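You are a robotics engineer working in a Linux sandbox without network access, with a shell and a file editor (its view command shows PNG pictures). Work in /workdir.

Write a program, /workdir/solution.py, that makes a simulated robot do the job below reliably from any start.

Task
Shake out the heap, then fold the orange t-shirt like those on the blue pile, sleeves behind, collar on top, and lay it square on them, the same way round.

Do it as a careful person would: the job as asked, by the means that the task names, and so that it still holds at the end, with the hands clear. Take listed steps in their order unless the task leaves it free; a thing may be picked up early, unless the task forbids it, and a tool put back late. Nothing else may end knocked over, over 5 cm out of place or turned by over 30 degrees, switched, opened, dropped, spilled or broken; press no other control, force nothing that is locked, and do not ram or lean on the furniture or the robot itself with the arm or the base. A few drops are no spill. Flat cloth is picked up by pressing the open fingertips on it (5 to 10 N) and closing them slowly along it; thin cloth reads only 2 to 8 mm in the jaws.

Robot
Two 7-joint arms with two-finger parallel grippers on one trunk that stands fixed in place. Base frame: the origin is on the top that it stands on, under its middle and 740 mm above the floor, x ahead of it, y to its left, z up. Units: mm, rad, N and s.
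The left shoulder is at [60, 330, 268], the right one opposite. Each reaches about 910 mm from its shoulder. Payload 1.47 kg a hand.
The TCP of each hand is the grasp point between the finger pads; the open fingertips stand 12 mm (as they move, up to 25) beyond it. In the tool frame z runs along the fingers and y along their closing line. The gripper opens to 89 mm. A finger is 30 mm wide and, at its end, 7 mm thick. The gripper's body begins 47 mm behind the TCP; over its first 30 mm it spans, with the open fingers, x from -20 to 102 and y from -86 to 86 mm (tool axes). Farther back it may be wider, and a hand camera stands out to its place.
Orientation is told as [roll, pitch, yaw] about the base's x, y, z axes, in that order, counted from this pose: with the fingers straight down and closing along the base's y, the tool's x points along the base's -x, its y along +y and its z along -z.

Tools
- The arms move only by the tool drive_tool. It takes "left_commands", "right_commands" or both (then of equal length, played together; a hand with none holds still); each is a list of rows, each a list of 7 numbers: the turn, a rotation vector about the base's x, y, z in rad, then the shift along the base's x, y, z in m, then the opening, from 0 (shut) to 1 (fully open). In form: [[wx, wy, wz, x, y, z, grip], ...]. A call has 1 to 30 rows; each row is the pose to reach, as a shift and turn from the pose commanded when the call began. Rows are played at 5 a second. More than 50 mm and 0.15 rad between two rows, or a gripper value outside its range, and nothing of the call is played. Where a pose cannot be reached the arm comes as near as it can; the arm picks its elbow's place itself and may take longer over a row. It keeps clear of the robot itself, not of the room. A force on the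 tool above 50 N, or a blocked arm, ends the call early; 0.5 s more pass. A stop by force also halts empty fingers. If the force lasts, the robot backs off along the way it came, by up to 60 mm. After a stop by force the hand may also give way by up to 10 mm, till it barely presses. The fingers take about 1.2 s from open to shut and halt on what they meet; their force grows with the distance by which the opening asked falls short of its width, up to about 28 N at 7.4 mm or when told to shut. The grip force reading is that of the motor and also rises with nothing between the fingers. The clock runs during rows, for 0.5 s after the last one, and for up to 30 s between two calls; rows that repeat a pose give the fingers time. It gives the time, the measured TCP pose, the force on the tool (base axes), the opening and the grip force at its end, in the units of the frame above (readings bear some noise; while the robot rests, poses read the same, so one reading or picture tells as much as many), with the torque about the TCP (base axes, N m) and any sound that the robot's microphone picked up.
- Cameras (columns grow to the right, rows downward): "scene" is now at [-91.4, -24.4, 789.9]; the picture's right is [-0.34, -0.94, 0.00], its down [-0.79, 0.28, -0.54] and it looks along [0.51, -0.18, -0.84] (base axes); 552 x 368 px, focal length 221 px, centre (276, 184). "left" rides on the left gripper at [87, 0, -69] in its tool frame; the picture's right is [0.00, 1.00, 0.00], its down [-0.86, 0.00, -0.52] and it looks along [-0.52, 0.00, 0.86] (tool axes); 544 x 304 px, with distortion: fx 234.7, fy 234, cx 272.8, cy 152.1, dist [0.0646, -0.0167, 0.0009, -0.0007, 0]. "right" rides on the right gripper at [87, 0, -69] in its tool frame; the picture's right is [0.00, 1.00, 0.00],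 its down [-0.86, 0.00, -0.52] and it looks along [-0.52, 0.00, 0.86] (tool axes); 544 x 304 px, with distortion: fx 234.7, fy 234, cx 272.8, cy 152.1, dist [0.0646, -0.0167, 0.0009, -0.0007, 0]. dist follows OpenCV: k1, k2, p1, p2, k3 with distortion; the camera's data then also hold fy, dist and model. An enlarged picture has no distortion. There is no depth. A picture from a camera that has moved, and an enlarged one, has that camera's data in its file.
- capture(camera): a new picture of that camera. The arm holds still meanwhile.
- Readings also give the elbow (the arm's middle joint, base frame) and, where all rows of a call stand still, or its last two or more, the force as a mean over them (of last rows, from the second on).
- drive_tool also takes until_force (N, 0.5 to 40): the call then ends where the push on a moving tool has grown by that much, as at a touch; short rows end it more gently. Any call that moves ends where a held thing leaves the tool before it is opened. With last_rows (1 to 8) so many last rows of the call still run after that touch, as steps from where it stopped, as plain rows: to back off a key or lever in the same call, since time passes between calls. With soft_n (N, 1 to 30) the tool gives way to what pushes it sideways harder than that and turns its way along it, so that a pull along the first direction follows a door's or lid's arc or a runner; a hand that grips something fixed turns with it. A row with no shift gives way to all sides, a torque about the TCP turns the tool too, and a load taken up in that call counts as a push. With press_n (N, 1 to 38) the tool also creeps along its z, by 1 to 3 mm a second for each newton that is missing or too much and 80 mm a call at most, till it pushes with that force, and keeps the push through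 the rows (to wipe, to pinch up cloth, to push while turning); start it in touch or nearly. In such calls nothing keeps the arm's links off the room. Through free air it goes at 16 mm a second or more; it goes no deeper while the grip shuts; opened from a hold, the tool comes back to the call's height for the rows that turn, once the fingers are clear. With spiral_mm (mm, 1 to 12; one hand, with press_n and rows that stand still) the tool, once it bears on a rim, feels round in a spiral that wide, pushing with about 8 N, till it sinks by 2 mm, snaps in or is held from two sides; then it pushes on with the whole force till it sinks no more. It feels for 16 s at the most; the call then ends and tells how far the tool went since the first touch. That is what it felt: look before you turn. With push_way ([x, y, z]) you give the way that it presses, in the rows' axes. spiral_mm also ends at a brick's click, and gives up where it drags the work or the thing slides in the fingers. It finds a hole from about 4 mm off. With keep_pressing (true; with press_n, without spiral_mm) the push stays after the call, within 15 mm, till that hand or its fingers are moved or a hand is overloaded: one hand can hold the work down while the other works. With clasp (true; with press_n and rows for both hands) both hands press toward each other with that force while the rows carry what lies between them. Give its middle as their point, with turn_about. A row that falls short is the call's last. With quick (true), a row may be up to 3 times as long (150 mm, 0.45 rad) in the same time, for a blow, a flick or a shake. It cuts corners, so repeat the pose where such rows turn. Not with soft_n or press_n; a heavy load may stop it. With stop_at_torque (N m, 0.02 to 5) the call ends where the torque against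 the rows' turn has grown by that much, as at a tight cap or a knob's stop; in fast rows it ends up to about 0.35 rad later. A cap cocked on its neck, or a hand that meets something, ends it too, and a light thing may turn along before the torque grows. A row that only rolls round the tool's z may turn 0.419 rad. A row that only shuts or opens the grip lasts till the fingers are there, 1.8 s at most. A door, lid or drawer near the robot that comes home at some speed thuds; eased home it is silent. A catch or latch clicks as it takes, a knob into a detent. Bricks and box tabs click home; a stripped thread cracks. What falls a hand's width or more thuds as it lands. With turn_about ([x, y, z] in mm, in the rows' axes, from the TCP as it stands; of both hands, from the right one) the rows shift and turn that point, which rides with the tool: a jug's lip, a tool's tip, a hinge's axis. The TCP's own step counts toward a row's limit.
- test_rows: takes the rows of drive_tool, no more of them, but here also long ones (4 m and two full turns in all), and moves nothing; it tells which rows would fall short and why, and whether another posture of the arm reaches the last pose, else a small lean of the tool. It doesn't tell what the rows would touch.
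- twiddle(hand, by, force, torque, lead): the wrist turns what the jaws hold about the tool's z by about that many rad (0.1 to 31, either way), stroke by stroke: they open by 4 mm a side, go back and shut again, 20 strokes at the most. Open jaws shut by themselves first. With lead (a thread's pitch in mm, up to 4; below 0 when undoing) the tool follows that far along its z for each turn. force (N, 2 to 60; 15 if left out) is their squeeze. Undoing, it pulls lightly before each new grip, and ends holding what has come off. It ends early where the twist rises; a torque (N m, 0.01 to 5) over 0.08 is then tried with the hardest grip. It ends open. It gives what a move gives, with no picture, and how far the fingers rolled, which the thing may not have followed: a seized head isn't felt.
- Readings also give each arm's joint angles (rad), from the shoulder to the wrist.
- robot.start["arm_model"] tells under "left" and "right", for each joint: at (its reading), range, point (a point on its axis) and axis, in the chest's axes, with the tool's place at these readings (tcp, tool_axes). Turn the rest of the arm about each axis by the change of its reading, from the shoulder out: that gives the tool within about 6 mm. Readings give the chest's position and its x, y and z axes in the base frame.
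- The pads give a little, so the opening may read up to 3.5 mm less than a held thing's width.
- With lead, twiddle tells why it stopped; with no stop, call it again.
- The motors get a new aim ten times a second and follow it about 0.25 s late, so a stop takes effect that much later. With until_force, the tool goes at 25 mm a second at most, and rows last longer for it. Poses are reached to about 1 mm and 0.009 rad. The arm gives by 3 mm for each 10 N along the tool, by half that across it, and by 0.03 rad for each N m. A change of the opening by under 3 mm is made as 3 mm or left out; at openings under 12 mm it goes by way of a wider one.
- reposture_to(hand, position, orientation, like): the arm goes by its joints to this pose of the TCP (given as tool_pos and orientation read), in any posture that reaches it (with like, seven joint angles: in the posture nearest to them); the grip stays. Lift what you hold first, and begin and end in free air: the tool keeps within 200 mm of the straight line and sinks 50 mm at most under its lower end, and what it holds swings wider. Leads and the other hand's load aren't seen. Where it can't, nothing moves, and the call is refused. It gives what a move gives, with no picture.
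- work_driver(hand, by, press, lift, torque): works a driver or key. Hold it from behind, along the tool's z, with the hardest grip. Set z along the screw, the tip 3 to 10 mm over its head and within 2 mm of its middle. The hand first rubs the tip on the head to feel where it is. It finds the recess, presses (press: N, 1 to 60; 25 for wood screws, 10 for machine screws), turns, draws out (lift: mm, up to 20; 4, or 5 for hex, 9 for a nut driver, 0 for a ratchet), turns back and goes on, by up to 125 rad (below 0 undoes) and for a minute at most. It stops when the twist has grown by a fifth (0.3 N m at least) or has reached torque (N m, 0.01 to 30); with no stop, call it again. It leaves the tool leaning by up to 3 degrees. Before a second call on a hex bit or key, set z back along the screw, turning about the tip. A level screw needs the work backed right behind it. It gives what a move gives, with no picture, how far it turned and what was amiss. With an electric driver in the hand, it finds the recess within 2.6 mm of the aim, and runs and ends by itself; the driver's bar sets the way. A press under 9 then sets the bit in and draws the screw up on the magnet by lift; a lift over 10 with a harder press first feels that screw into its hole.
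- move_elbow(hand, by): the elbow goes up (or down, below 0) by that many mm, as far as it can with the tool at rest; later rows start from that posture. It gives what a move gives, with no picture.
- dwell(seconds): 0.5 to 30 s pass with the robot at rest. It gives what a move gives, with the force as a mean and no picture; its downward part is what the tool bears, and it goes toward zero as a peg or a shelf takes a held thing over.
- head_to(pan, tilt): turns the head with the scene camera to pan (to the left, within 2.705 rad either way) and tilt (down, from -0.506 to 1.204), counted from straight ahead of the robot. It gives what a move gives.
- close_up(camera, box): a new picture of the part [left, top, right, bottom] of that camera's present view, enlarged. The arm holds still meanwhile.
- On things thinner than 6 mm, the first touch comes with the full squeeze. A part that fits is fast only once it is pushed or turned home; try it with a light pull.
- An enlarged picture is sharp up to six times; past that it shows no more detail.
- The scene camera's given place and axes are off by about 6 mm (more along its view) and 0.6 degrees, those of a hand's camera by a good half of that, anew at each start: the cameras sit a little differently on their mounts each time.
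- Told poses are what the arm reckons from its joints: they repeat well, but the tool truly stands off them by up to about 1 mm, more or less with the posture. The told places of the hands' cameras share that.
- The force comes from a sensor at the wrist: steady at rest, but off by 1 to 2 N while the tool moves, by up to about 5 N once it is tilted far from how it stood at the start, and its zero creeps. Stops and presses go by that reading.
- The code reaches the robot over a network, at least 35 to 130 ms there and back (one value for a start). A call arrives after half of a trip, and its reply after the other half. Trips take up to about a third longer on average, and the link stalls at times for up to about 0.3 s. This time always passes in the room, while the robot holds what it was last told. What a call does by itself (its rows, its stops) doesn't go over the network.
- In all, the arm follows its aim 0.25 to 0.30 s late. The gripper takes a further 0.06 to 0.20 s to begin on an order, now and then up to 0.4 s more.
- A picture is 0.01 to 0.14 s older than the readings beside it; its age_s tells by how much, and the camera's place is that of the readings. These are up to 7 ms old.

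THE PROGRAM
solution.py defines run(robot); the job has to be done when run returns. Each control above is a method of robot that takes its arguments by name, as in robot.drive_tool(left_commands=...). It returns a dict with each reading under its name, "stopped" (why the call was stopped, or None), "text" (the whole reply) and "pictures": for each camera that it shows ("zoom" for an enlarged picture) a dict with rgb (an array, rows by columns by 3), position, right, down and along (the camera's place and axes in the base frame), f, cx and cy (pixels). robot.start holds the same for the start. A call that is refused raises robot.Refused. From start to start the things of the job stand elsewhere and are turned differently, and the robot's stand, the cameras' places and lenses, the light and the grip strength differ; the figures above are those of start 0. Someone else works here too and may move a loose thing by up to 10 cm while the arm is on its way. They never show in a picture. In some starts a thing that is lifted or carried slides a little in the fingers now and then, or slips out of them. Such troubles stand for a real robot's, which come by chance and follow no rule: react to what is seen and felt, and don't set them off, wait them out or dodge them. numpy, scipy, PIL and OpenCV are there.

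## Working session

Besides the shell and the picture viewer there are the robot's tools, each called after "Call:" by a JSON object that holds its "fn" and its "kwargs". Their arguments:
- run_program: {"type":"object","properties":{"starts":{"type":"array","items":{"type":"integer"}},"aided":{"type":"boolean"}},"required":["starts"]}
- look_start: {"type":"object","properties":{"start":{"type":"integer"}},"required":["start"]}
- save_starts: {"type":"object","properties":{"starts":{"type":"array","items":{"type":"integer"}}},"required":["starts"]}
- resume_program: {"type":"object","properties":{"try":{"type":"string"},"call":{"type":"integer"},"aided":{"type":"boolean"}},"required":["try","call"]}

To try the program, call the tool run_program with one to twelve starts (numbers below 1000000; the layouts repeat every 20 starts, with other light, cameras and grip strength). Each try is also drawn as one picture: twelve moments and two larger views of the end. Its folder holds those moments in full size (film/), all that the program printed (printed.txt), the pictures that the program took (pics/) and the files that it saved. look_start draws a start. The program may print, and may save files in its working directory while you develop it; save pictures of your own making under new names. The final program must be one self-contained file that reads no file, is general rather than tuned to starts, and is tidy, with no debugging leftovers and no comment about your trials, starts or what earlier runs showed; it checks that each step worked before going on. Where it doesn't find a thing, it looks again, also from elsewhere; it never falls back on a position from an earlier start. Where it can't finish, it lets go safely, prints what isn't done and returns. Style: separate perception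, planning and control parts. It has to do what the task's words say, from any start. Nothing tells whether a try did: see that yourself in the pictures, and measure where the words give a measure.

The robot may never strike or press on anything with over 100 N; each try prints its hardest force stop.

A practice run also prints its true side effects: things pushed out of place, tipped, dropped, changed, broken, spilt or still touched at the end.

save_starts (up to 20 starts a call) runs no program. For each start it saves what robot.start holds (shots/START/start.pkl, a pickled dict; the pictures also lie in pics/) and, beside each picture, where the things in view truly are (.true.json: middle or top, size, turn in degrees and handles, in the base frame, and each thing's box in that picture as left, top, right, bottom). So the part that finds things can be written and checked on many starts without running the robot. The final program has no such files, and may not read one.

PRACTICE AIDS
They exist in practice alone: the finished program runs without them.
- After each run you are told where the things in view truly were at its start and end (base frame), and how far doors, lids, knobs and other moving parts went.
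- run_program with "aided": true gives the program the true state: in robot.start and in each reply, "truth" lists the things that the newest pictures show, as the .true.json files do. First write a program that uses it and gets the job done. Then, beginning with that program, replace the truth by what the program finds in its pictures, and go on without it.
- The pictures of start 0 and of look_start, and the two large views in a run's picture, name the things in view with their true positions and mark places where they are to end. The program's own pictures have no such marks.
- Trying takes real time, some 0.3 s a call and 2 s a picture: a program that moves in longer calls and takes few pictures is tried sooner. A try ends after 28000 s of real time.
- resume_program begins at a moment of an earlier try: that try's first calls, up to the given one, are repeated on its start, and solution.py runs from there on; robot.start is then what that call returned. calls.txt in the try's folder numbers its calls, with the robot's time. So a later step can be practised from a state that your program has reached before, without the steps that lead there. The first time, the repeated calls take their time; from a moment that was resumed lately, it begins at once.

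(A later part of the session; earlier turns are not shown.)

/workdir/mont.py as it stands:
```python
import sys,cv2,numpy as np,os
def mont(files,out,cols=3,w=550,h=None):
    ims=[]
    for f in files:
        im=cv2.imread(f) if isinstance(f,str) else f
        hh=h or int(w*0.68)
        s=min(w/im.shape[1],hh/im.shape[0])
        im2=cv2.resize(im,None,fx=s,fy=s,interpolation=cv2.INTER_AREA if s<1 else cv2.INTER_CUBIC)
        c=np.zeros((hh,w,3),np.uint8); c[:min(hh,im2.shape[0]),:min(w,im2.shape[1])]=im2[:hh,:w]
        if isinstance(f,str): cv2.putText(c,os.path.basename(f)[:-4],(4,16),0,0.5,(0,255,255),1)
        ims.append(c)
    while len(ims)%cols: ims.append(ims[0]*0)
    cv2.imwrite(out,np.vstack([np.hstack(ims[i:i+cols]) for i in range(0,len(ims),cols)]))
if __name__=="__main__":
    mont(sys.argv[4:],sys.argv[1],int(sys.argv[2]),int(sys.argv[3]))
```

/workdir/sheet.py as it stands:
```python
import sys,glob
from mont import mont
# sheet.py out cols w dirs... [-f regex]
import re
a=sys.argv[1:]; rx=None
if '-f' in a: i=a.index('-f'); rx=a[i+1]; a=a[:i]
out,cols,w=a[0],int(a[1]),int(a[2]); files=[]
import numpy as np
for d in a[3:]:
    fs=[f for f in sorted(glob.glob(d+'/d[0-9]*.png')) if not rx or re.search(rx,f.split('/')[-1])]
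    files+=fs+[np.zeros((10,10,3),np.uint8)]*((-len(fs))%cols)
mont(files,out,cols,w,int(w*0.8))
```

View /workdir/s1.png

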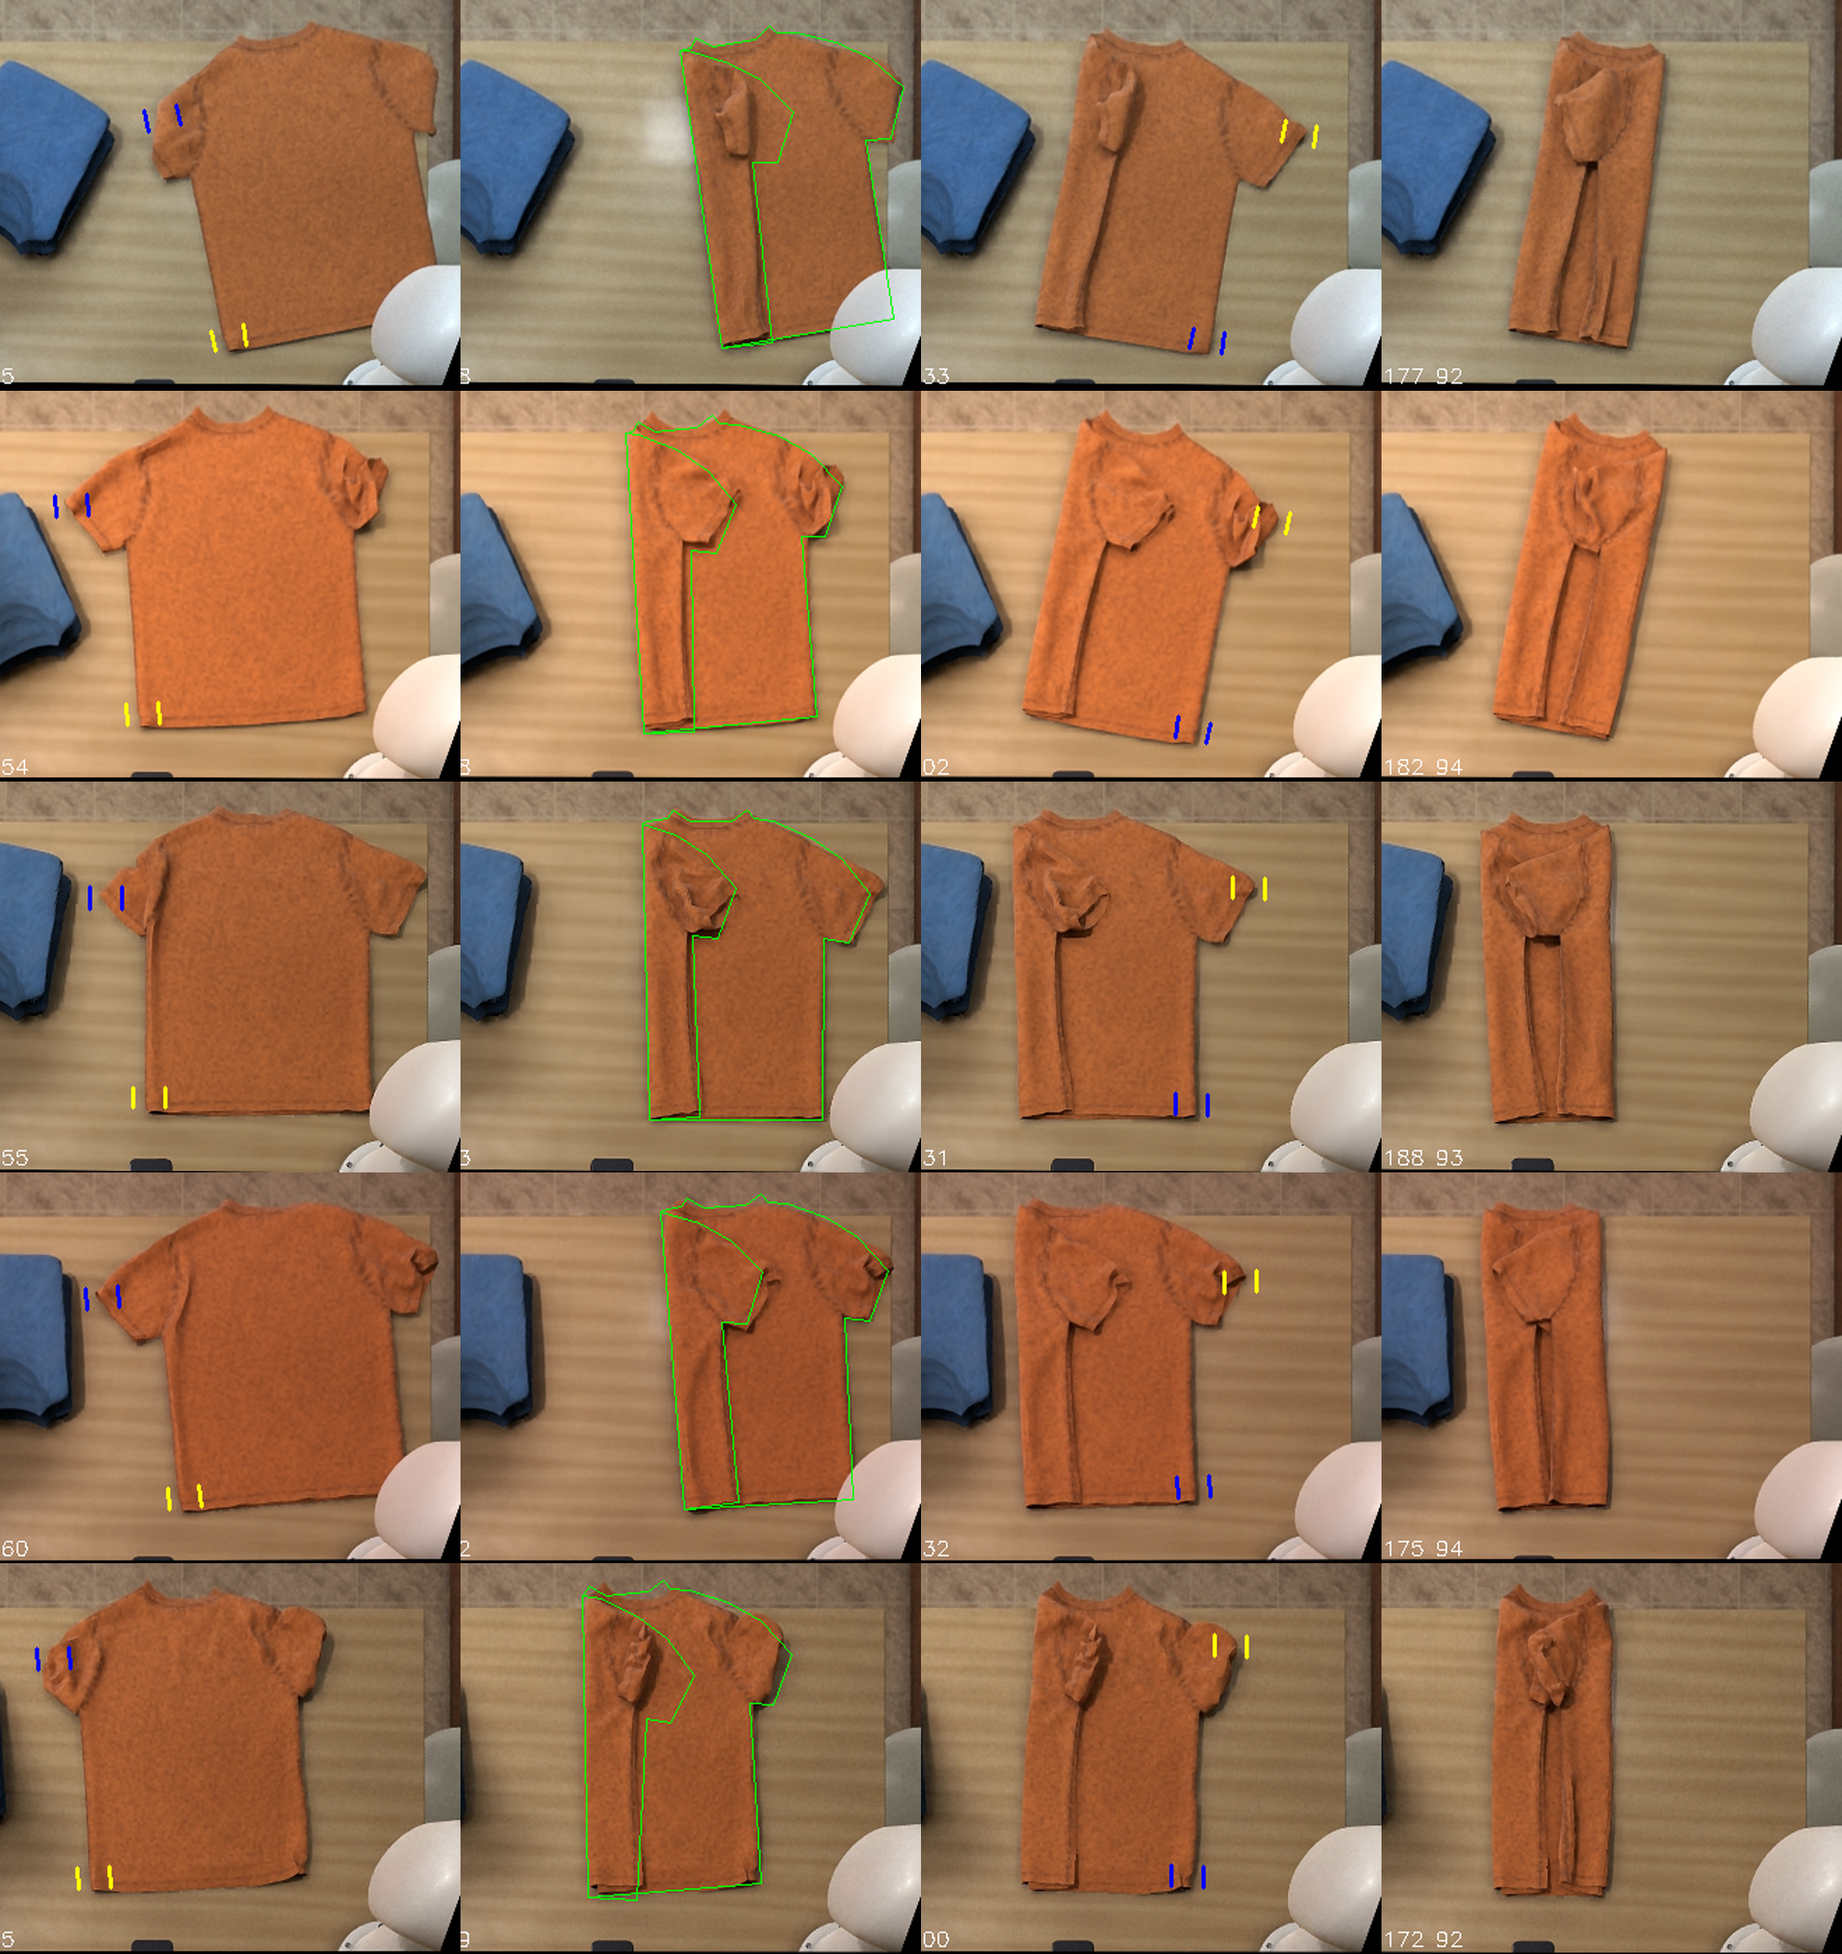

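```bash
cd /workdir && python3 - <<'EOF'
import glob, cv2, numpy as np
rows=[]
for d in ["021_start252","021_start273","021_start287","021_start309","021_start322"]:
    fs=sorted(glob.glob(f"runs/{d}/d*.png"))
    i=[k for k,f in enumerate(fs) if "left_folded" in f][0]
    pick=[f for f in fs[:i] if "_spread" not in f or "_spread" in fs[fs.index(f)+1]][1:]
    ims=[]
    for f in pick[-6:]:
        im=cv2.resize(cv2.imread(f)[10:300,50:380],(330,290),interpolation=cv2.INTER_CUBIC); cv2.putText(im,f.split('/')[-1][:-4],(2,12),0,0.45,(0,255,255),1); ims.append(im)
    ims+=[np.zeros_like(ims[0])]*(6-len(ims))
    rows.append(np.hstack(ims))
cv2.imwrite("s1.png",np.vstack(rows))
EOF
```

```text
(no output)
```

View /workdir/s1.png

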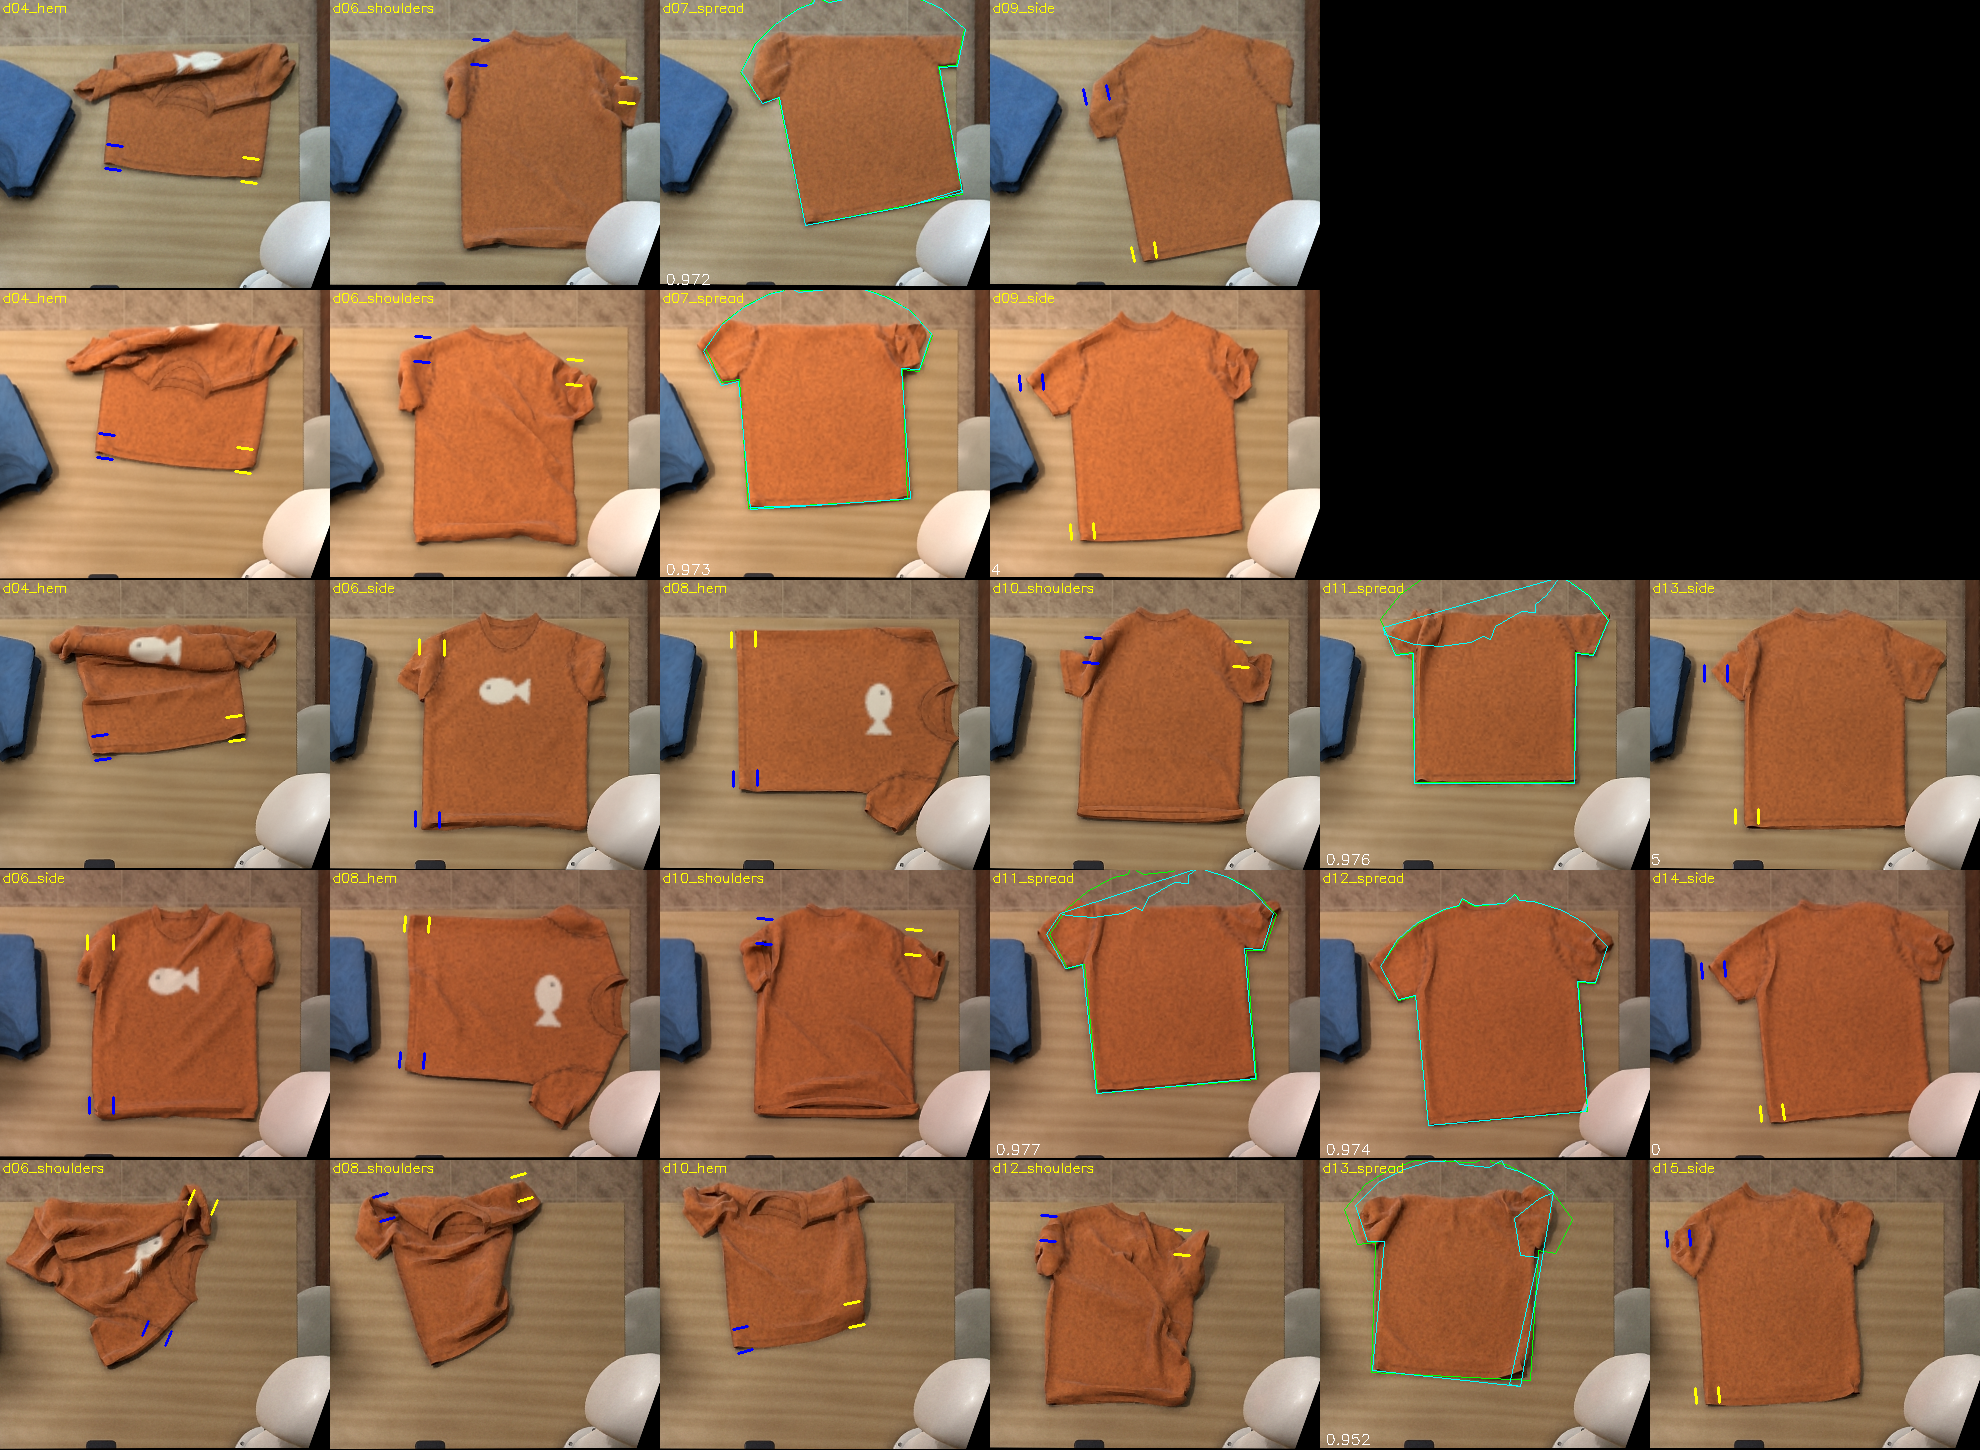

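```bash
cd /workdir && cat > shl.py <<'EOF'
import glob, cv2, numpy as np, sys
ims=[]
for d in sys.argv[2:]:
    fs=sorted(glob.glob(f"{d}/d*.png"))
    for k,f in enumerate(fs):
        if f.endswith("_shoulders.png") and k+1<len(fs):
            nxt=[g for g in fs[k+1:k+3] if "_spread" in g][-1:]
            for g in [f]+nxt:
                im=cv2.resize(cv2.imread(g)[10:190,60:380],(480,270),interpolation=cv2.INTER_CUBIC); cv2.putText(im,d[-12:]+" "+g.split('/')[-1][:-4],(2,12),0,0.45,(0,255,255),1); ims.append(im)
ims+=[np.zeros_like(ims[0])]*(-len(ims)%4)
cv2.imwrite(sys.argv[1],np.vstack([np.hstack(ims[i:i+4]) for i in range(0,len(ims),4)]))
EOF
python3 shl.py s1.png runs/019_* runs/017_*; python3 -c "
import cv2; print(cv2.imread('/workdir/s1.png').shape)"
```

```text
(2160, 1920, 3)
```

View /workdir/s1.png

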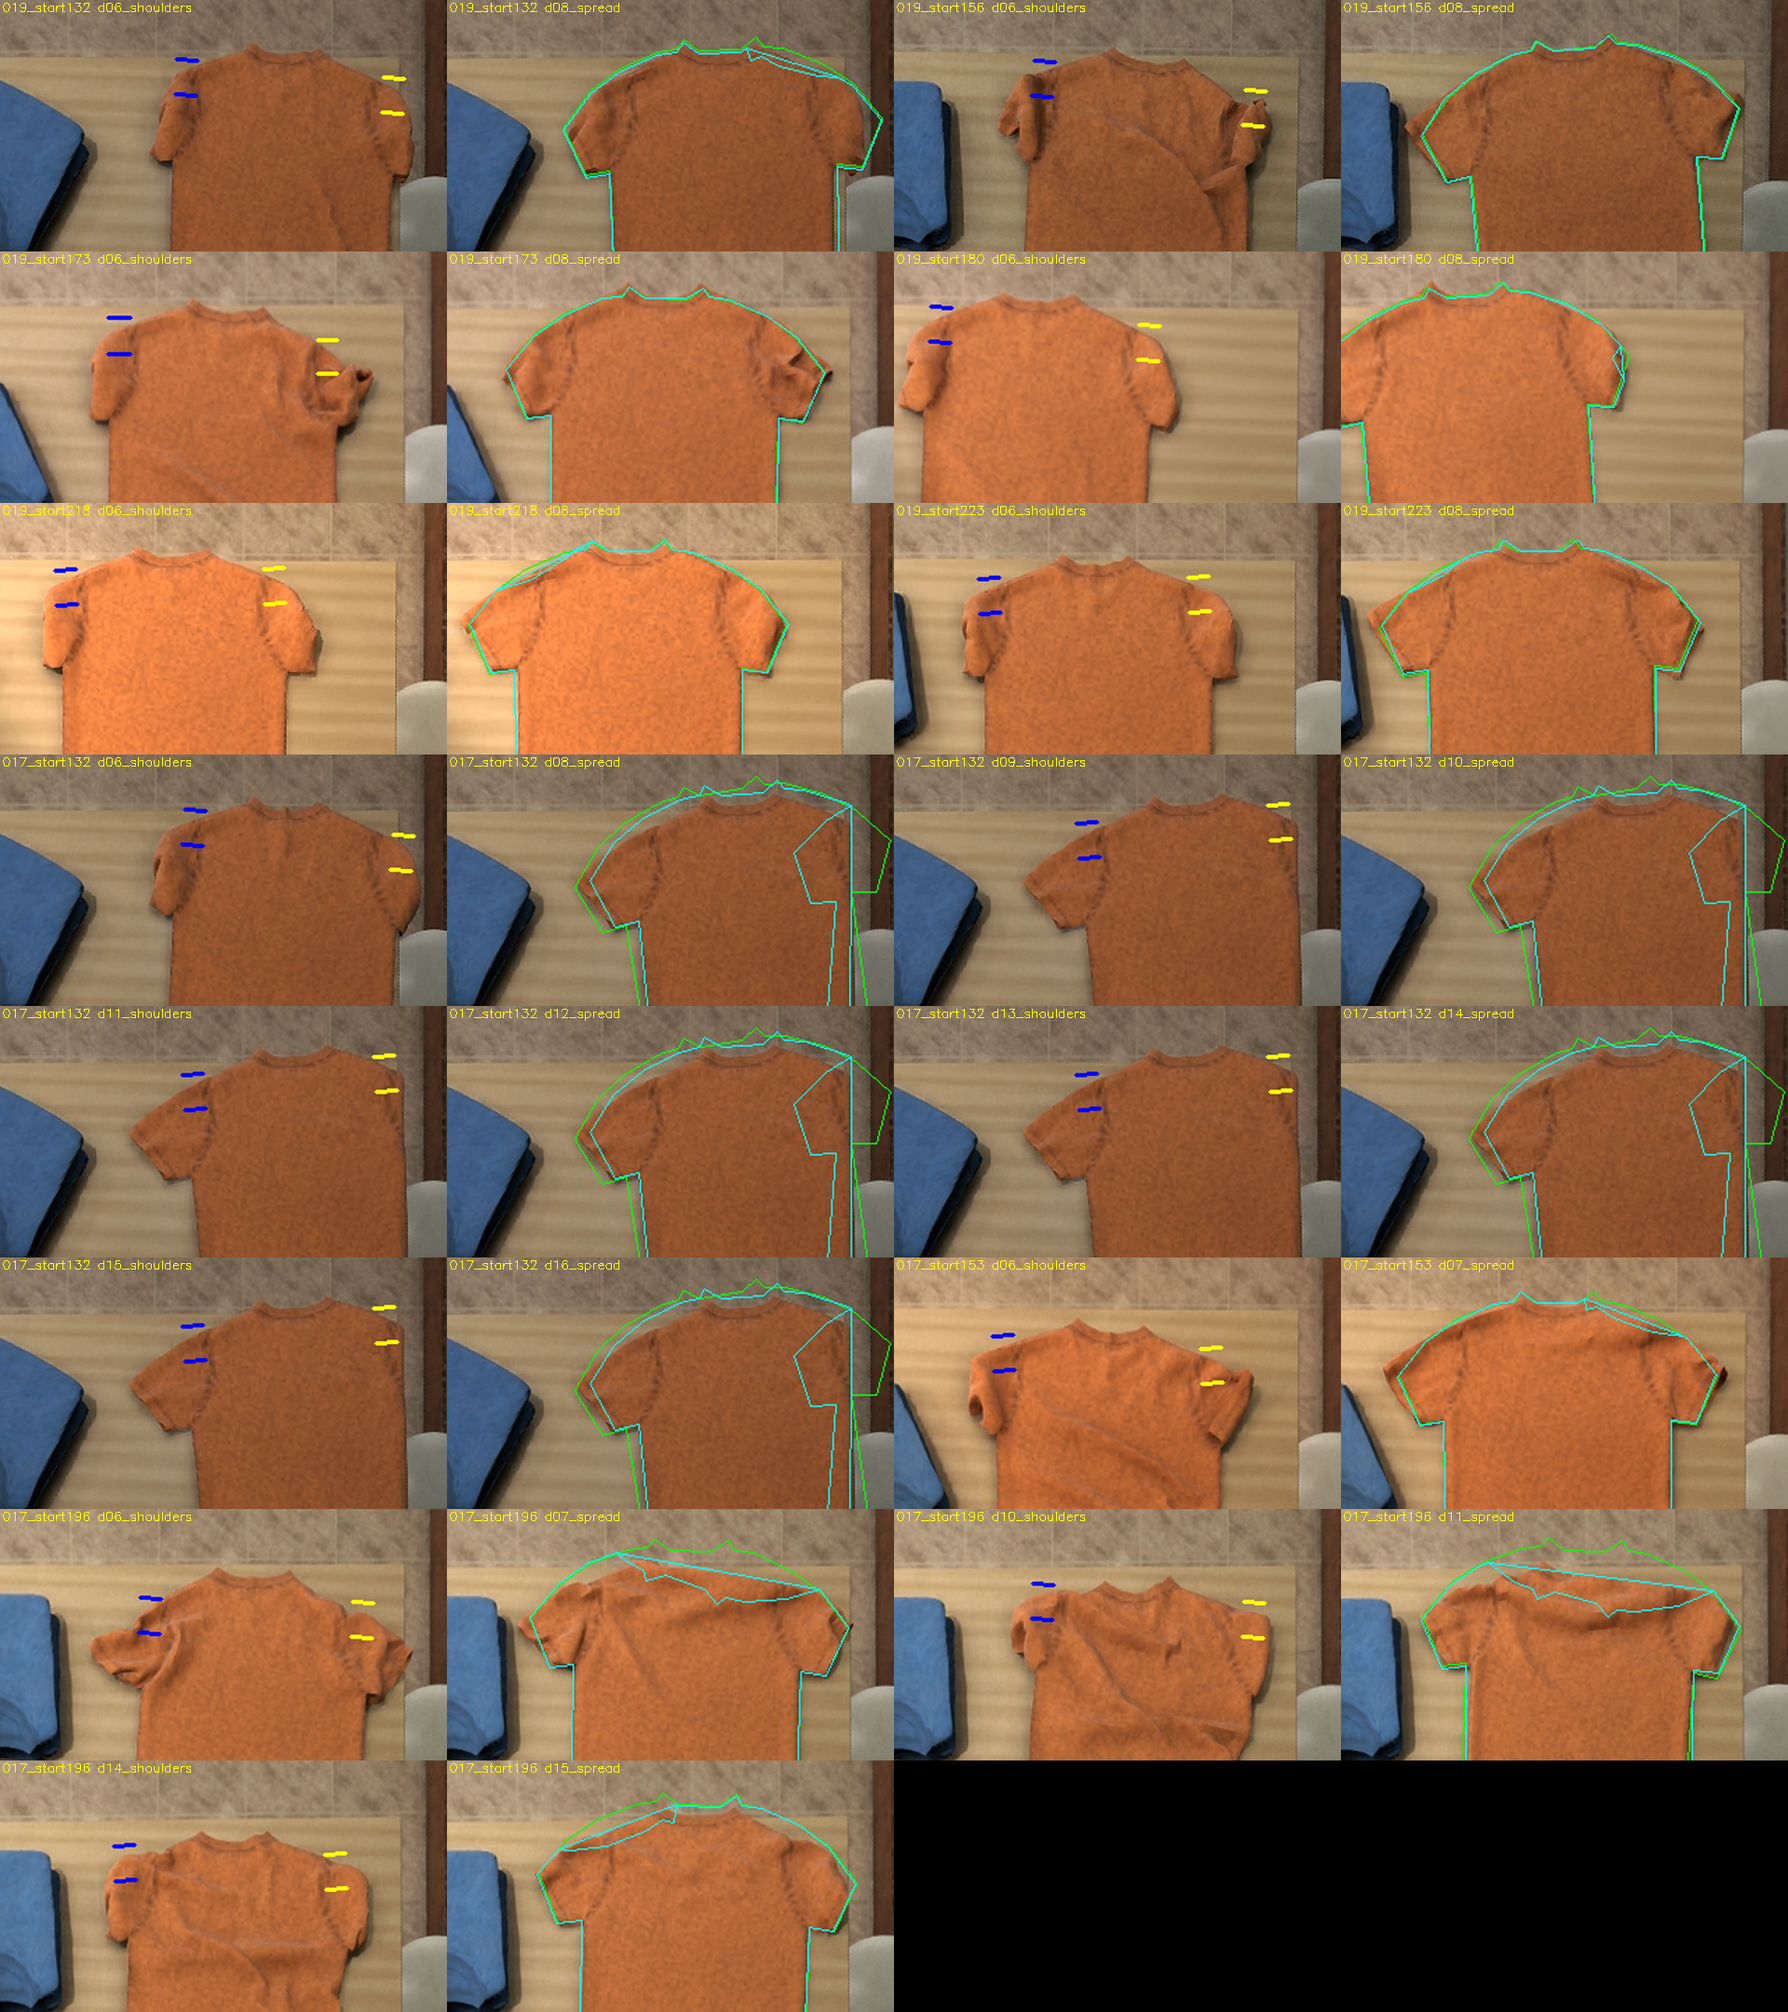

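```bash
cd /workdir && ls runs/021_start273/pics | grep -v json | tr '\n' ' '; grep -nE "SHOW|shift" runs/021_start273/log.txt | cut -c1-60 | head -40; grep -c . runs/021_start273/calls.txt; grep -n capture runs/021_start273/calls.txt | grep right | cut -c1-100
```

```text
000_left.png 000_right.png 000_scene.png 006_scene.png 007_zoom.png 008_scene.png 011_left.png 015_left.png 019_left.png 022_scene.png 023_scene.png 024_zoom.png 028_right.png 034_left.png 035_right.png 053_scene.png 054_scene.png 055_zoom.png 060_left.png 061_right.png 078_scene.png 079_scene.png 080_zoom.png 085_left.png 086_right.png 102_scene.png 103_scene.png 104_zoom.png 116_scene.png 117_scene.png 118_zoom.png 122_left.png 123_right.png 133_scene.png 134_scene.png 135_zoom.png 146_scene.png 147_scene.png 148_zoom.png 152_left.png 153_right.png 163_scene.png 164_scene.png 165_zoom.png 166_zoom.png 170_left.png 171_right.png 180_scene.png 181_scene.png 182_zoom.png 183_zoom.png 184_scene.png 187_left.png 190_left.png 193_left.png 198_left.png 199_right.png 204_zoom.png 205_scene.png 206_scene.png 209_zoom.png 211_zoom.png 217_zoom.png 220_left.png 223_left.png 226_left.png 227_zoom.png 25:  SHOW 1 spread 0.338 0.526 [ 333. -191.   19.    0.  400
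31:  SHOW 2 tips  print 0.0
37:  shift left [-0. 10.] 0.015
39:  shift right [-2. -0.] 0.02
57:  SHOW 3 spread 0.920 0.949 [ 308. -148.   -9.    0.  400
60:  SHOW 4 hem  print 0.0
65:  shift left [ 4. 10.] 0.01
67:  shift right [ 2. 10.] 0.012
85:  SHOW 5 spread 0.902 0.940 [ 153. -130.   -1.    0.  400
88:  SHOW 6 shoulders  print 0.0
93:  shift left [-4. -4.] 0.017
95:  shift right [-10.  -0.] 0.021
113:  SHOW 7 spread 0.970 0.973 [ 231. -137.    3.    0.  40
130:  SHOW 8 spread 0.969 0.971 [ 166. -146.    5.    0.  40
135:  SHOW 9 side 130 54 print 0.0
142:  shift left [-6. -0.] 0.018
144:  shift right [ 4. -0.] 0.013
157:  SHOW 10 left folded 0.978 [ 156. -132.    6.   88.   8
173:  SHOW 11 left folded 0.975 [158. -15.  -9.  87.  86.] p
176:  SHOW 12 side 54 102 print 0.0
183:  shift left [-2.  2.] 0.007
185:  shift right [-2.  2.] 0.02
198:  SHOW 13 strip 452 182 94 print 0.0
202:  SHOW 15 half 187 print 0.0
209:  shift left [-2. -8.] 0.009
211:  shift right [-0. -0.] 0.007
224:  SHOW 16 packet 222 183 92 print 0.0
239:  SHOW 18 stack 203 print 0.0
246:  shift left [-4. -6.] 0.01
248:  shift right [-2. -2.] 0.007
198
```

```bash
cd /workdir && python3 - <<'EOF'
from mont import mont
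p="runs/021_start273/pics/"
mont([p+f for f in ["035_right.png","055_zoom.png","086_right.png","153_right.png","152_left.png","122_left.png"]],"s1.png",2,900,520)
EOF
```

```text
(no output)
```

View /workdir/s1.png

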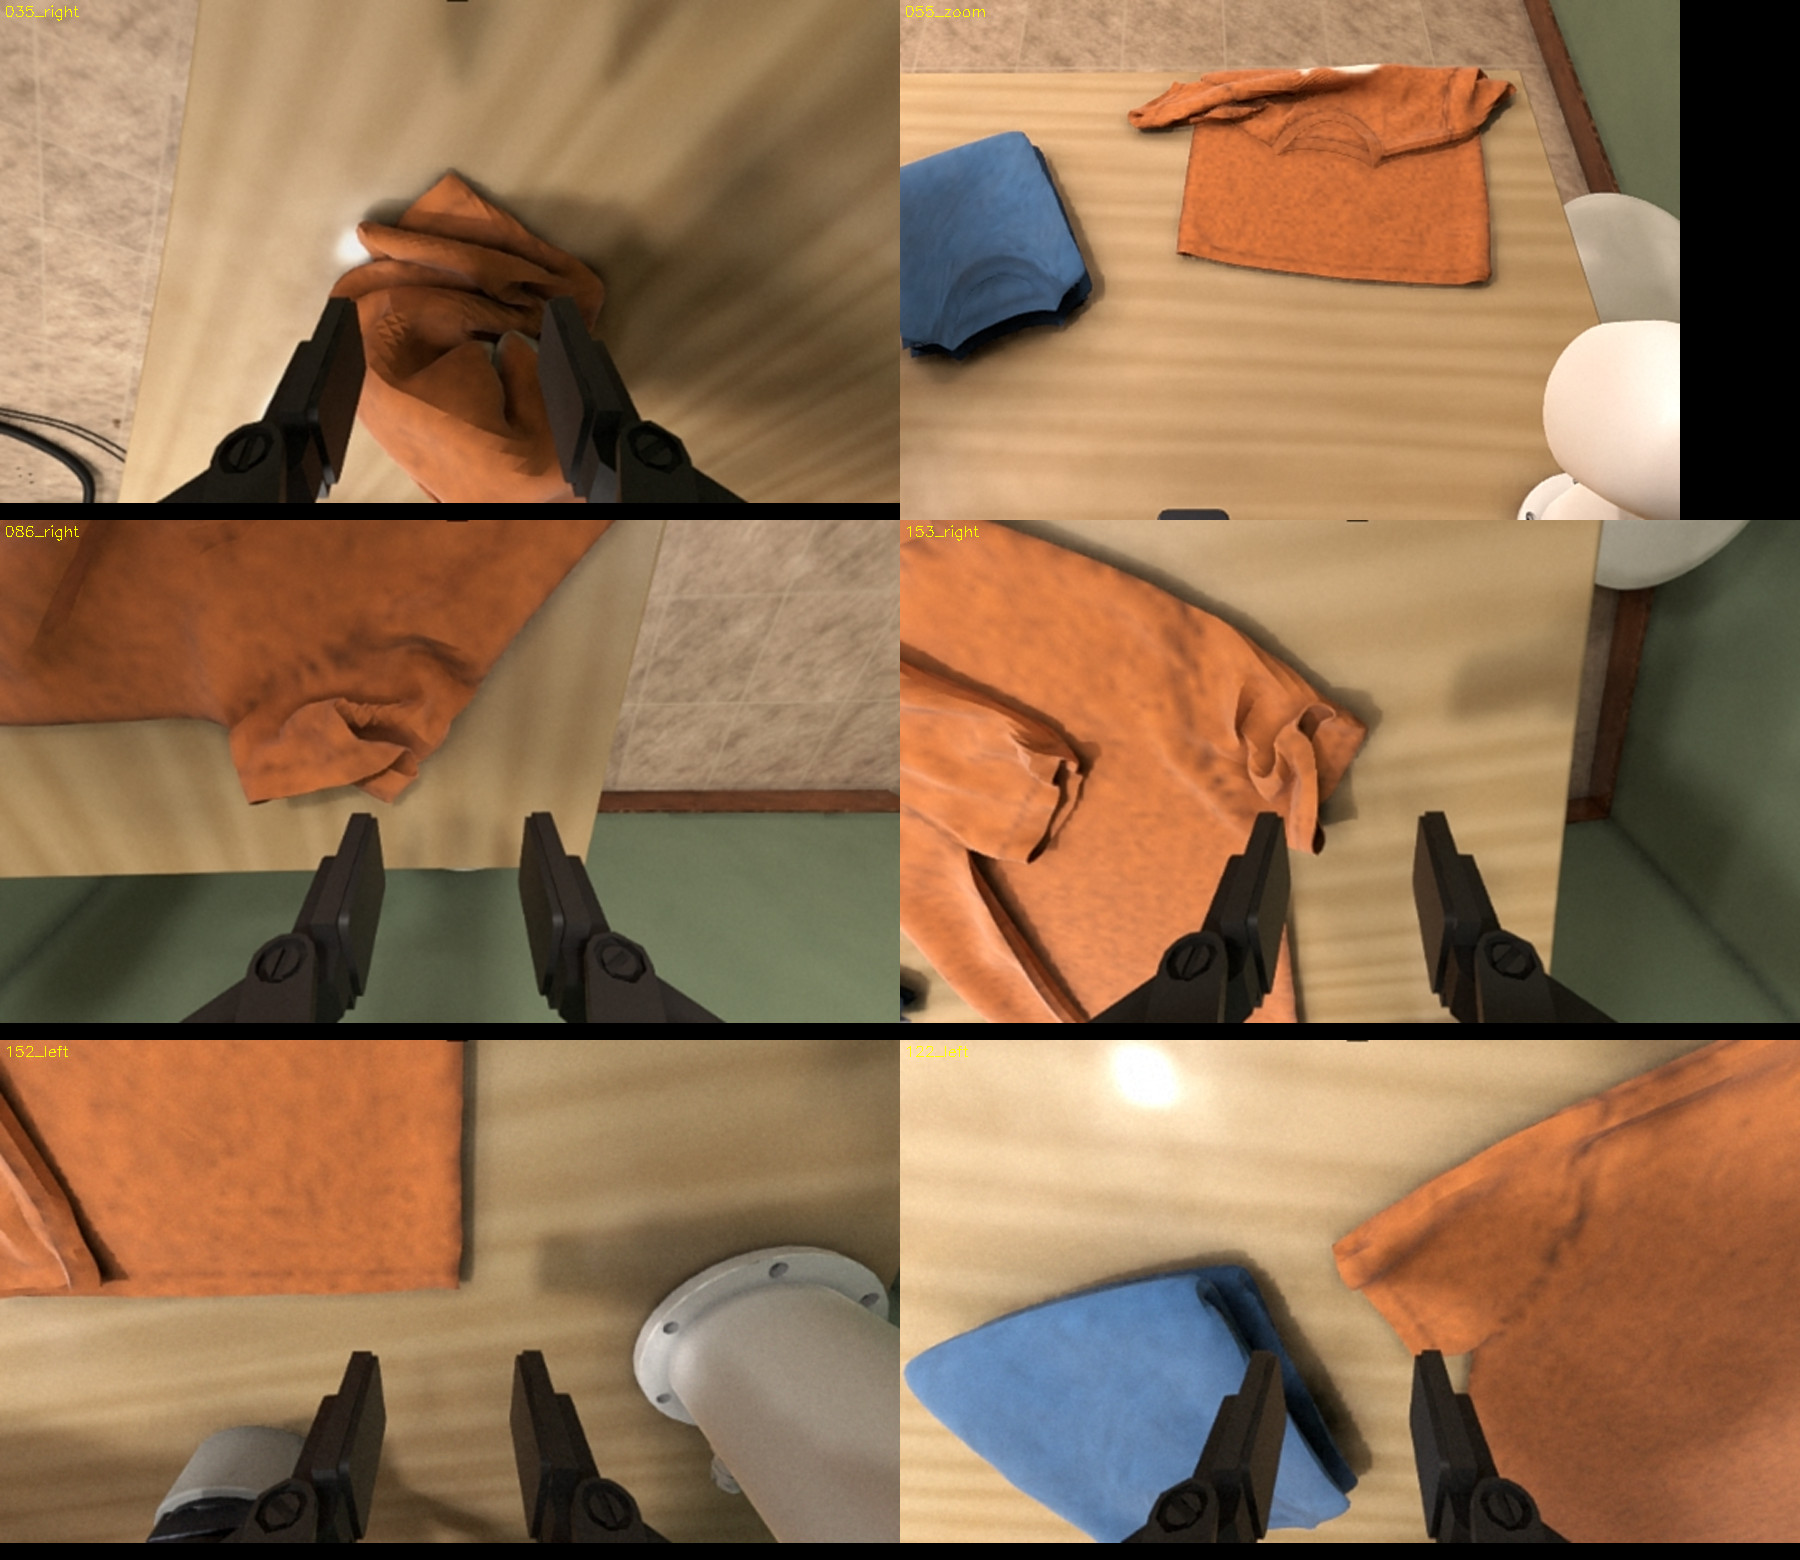

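```bash
cd /workdir && python3 sheet.py s1.png 6 330 runs/021_start322 -f 'd0[1-9]|d1[0-2]'; grep -E "SHOW|shift|TROUBLE" runs/021_start322/log.txt | head -24 | cut -c1-120; grep -h "SHOW 3 " runs/01[3-9]*/log.txt runs/021*/log.txt | cut -c1-110
```

```text
  SHOW 1 spread 0.345 0.555 [ 328. -178.   11.    0.  400.] [ 736. -163.  158.  270.    0.] print 0.0
  SHOW 2 tips  print 0.0
  shift left [-0. -2.] 0.008
  shift right [-2. -4.] 0.018
  SHOW 3 spread 0.781 0.823 [328. -61.  -0.   0. 400.] [326. -56.   2.   0.  17.] print 0.0
  SHOW 4 tips  print 0.0
  shift left [-2.  2.] 0.007
  shift right [-2.  6.] 0.026
  SHOW 5 spread 0.815 0.892 [ 611.  184. -114.    0.  400.] [ 606.  188. -114.  170.  138.] print 1628.0
  SHOW 6 shoulders  print 1628.0
  shift left [-0.  4.] 0.004
  shift right [-24.  10.] 0.041
  SHOW 7 spread 0.721 0.916 [ 315. -148.   24.    0.  400.] [ 292. -153.   17.  241.   86.] print 0.0
  SHOW 8 shoulders  print 0.0
  shift left [4. 2.] 0.038
  shift right [-4. -4.] 0.027
  SHOW 9 spread 0.863 0.868 [ 304. -111.   10.    0.  400.] [ 305. -108.   10.    6.  105.] print 0.0
  SHOW 10 hem  print 0.0
  shift left [ 4. -0.] 0.011
  shift right [2. 2.] 0.022
  SHOW 11 spread 0.791 0.871 [172. -67.   0.   0. 400.] [173. -36.  -0.  93. 131.] print 0.0
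  SHOW 12 shoulders  print 0.0
  shift left [-0.  4.] 0.013
  shift right [2. 8.] 0.118
  SHOW 3 spread 0.873 0.901 [332. -35.   2.   0. 400.] [325. -39.   6. 359.  37.] print 0.0
  SHOW 3 spread 0.868 0.897 [336. -21.   1.   0. 400.] [329. -29.   5.   0.  38.] print 0.0
  SHOW 3 spread 0.846 0.918 [ 297. -180.   -2.    0.  400.] [ 296. -175.   -1.    2.   30.] print 0.0
  SHOW 3 spread 0.926 0.953 [ 314. -134.   -9.    0.  400.] [ 315. -134.   -7.   11.   51.] print 0.0
  SHOW 3 spread 0.914 0.942 [308. -82.  -6.   0. 400.] [306. -84.  -5.  10.  47.] print 0.0
  SHOW 3 spread 0.875 0.924 [ 336. -146.    0.    0.  400.] [ 338. -145.   -3.    6.   46.] print 0.0
  SHOW 3 spread 0.932 0.957 [ 342. -148.   -9.    0.  400.] [ 345. -147.   -8.   12.   49.] print 0.0
  SHOW 3 spread 0.918 0.952 [332. -24.  -9.   0. 400.] [331. -24.  -7.  11.  47.] print 0.0
  SHOW 3 spread 0.857 0.905 [ 308. -163.    0.    0.  400.] [ 304. -164.    0.    0.   25.] print 0.0
  SHOW 3 spread 0.912 0.949 [ 318. -129.   -7.    0.  400.] [ 322. -129.   -7.   10.   49.] print 0.0
  SHOW 3 spread 0.836 0.893 [312.   8.  -6.   0. 400.] [315.   0.  -3.   6.  29.] print 2908.0
  SHOW 3 spread 0.892 0.911 [ 320. -129.    3.    0.  400.] [ 323. -133.    6.  351.   62.] print 3784.0
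  SHOW 3 spread 0.887 0.923 [ 337. -142.   -0.    0.  400.] [ 337. -141.    0.    6.   43.] print 0.0
  SHOW 3 spread 0.868 0.896 [ 330. -133.   -0.    0.  400.] [ 325. -137.    3.    1.   30.] print 0.0
  SHOW 3 spread 0.854 0.915 [ 325. -136.    0.    0.  400.] [ 325. -134.   -3.    5.   43.] print 0.0
  SHOW 3 spread 0.890 0.923 [ 321. -158.   -9.    0.  400.] [ 323. -158.   -7.   16.   35.] print 0.0
  SHOW 3 spread 0.832 0.894 [ 321. -117.    4.    0.  400.] [ 315. -118.    2.   -2.   22.] print 4096.0
  SHOW 3 spread 0.913 0.943 [323. -62.  -8.   0. 400.] [324. -65.  -6.   9.  48.] print 0.0
  SHOW 3 spread 0.676 0.948 [ 175. -119.    8.    0.  400.] [186.  35. -12. 102.  63.] print 0.0
  SHOW 3 spread 0.834 0.877 [ 340. -151.   -0.    0.  400.] [ 336. -149.    0.    1.   18.] print 0.0
  SHOW 3 spread 0.919 0.947 [ 328. -167.   -8.    0.  400.] [ 331. -167.   -7.   11.   49.] print 0.0
  SHOW 3 spread 0.847 0.912 [ 296. -152.   -5.    0.  400.] [ 297. -158.   -0.    4.   31.] print 0.0
  SHOW 3 spread 0.856 0.897 [318. -27.  -0.   0. 400.] [314. -31.   3.   0.  26.] print 0.0
  SHOW 3 spread 0.850 0.882 [326. -90.   2.   0. 400.] [324. -90.   7.   0.  25.] print 0.0
  SHOW 3 spread 0.883 0.915 [ 326. -120.    3.    0.  400.] [ 323. -123.    6.    0.   43.] print 0.0
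  SHOW 3 spread 0.861 0.900 [ 313. -164.   -6.    0.  400.] [ 310. -168.   -5.   16.   36.] print 0.0
  SHOW 3 spread 0.920 0.949 [ 308. -148.   -9.    0.  400.] [ 308. -152.   -6.    9.   56.] print 0.0
  SHOW 3 spread 0.828 0.886 [ 322. -135.    5.    0.  400.] [ 317. -132.    2.   -2.   27.] print 2872.0
  SHOW 3 spread 0.805 0.906 [ 309. -134.  -12.    0.  400.] [ 314. -151.   -7.    7.   35.] print 0.0
  SHOW 3 spread 0.781 0.823 [328. -61.  -0.   0. 400.] [326. -56.   2.   0.  17.] print 0.0
  SHOW 3 spread 0.747 0.838 [ 313. -162.    7.    0.  400.] [ 310. -160.    8.   -3.    8.] print 2228.0
```

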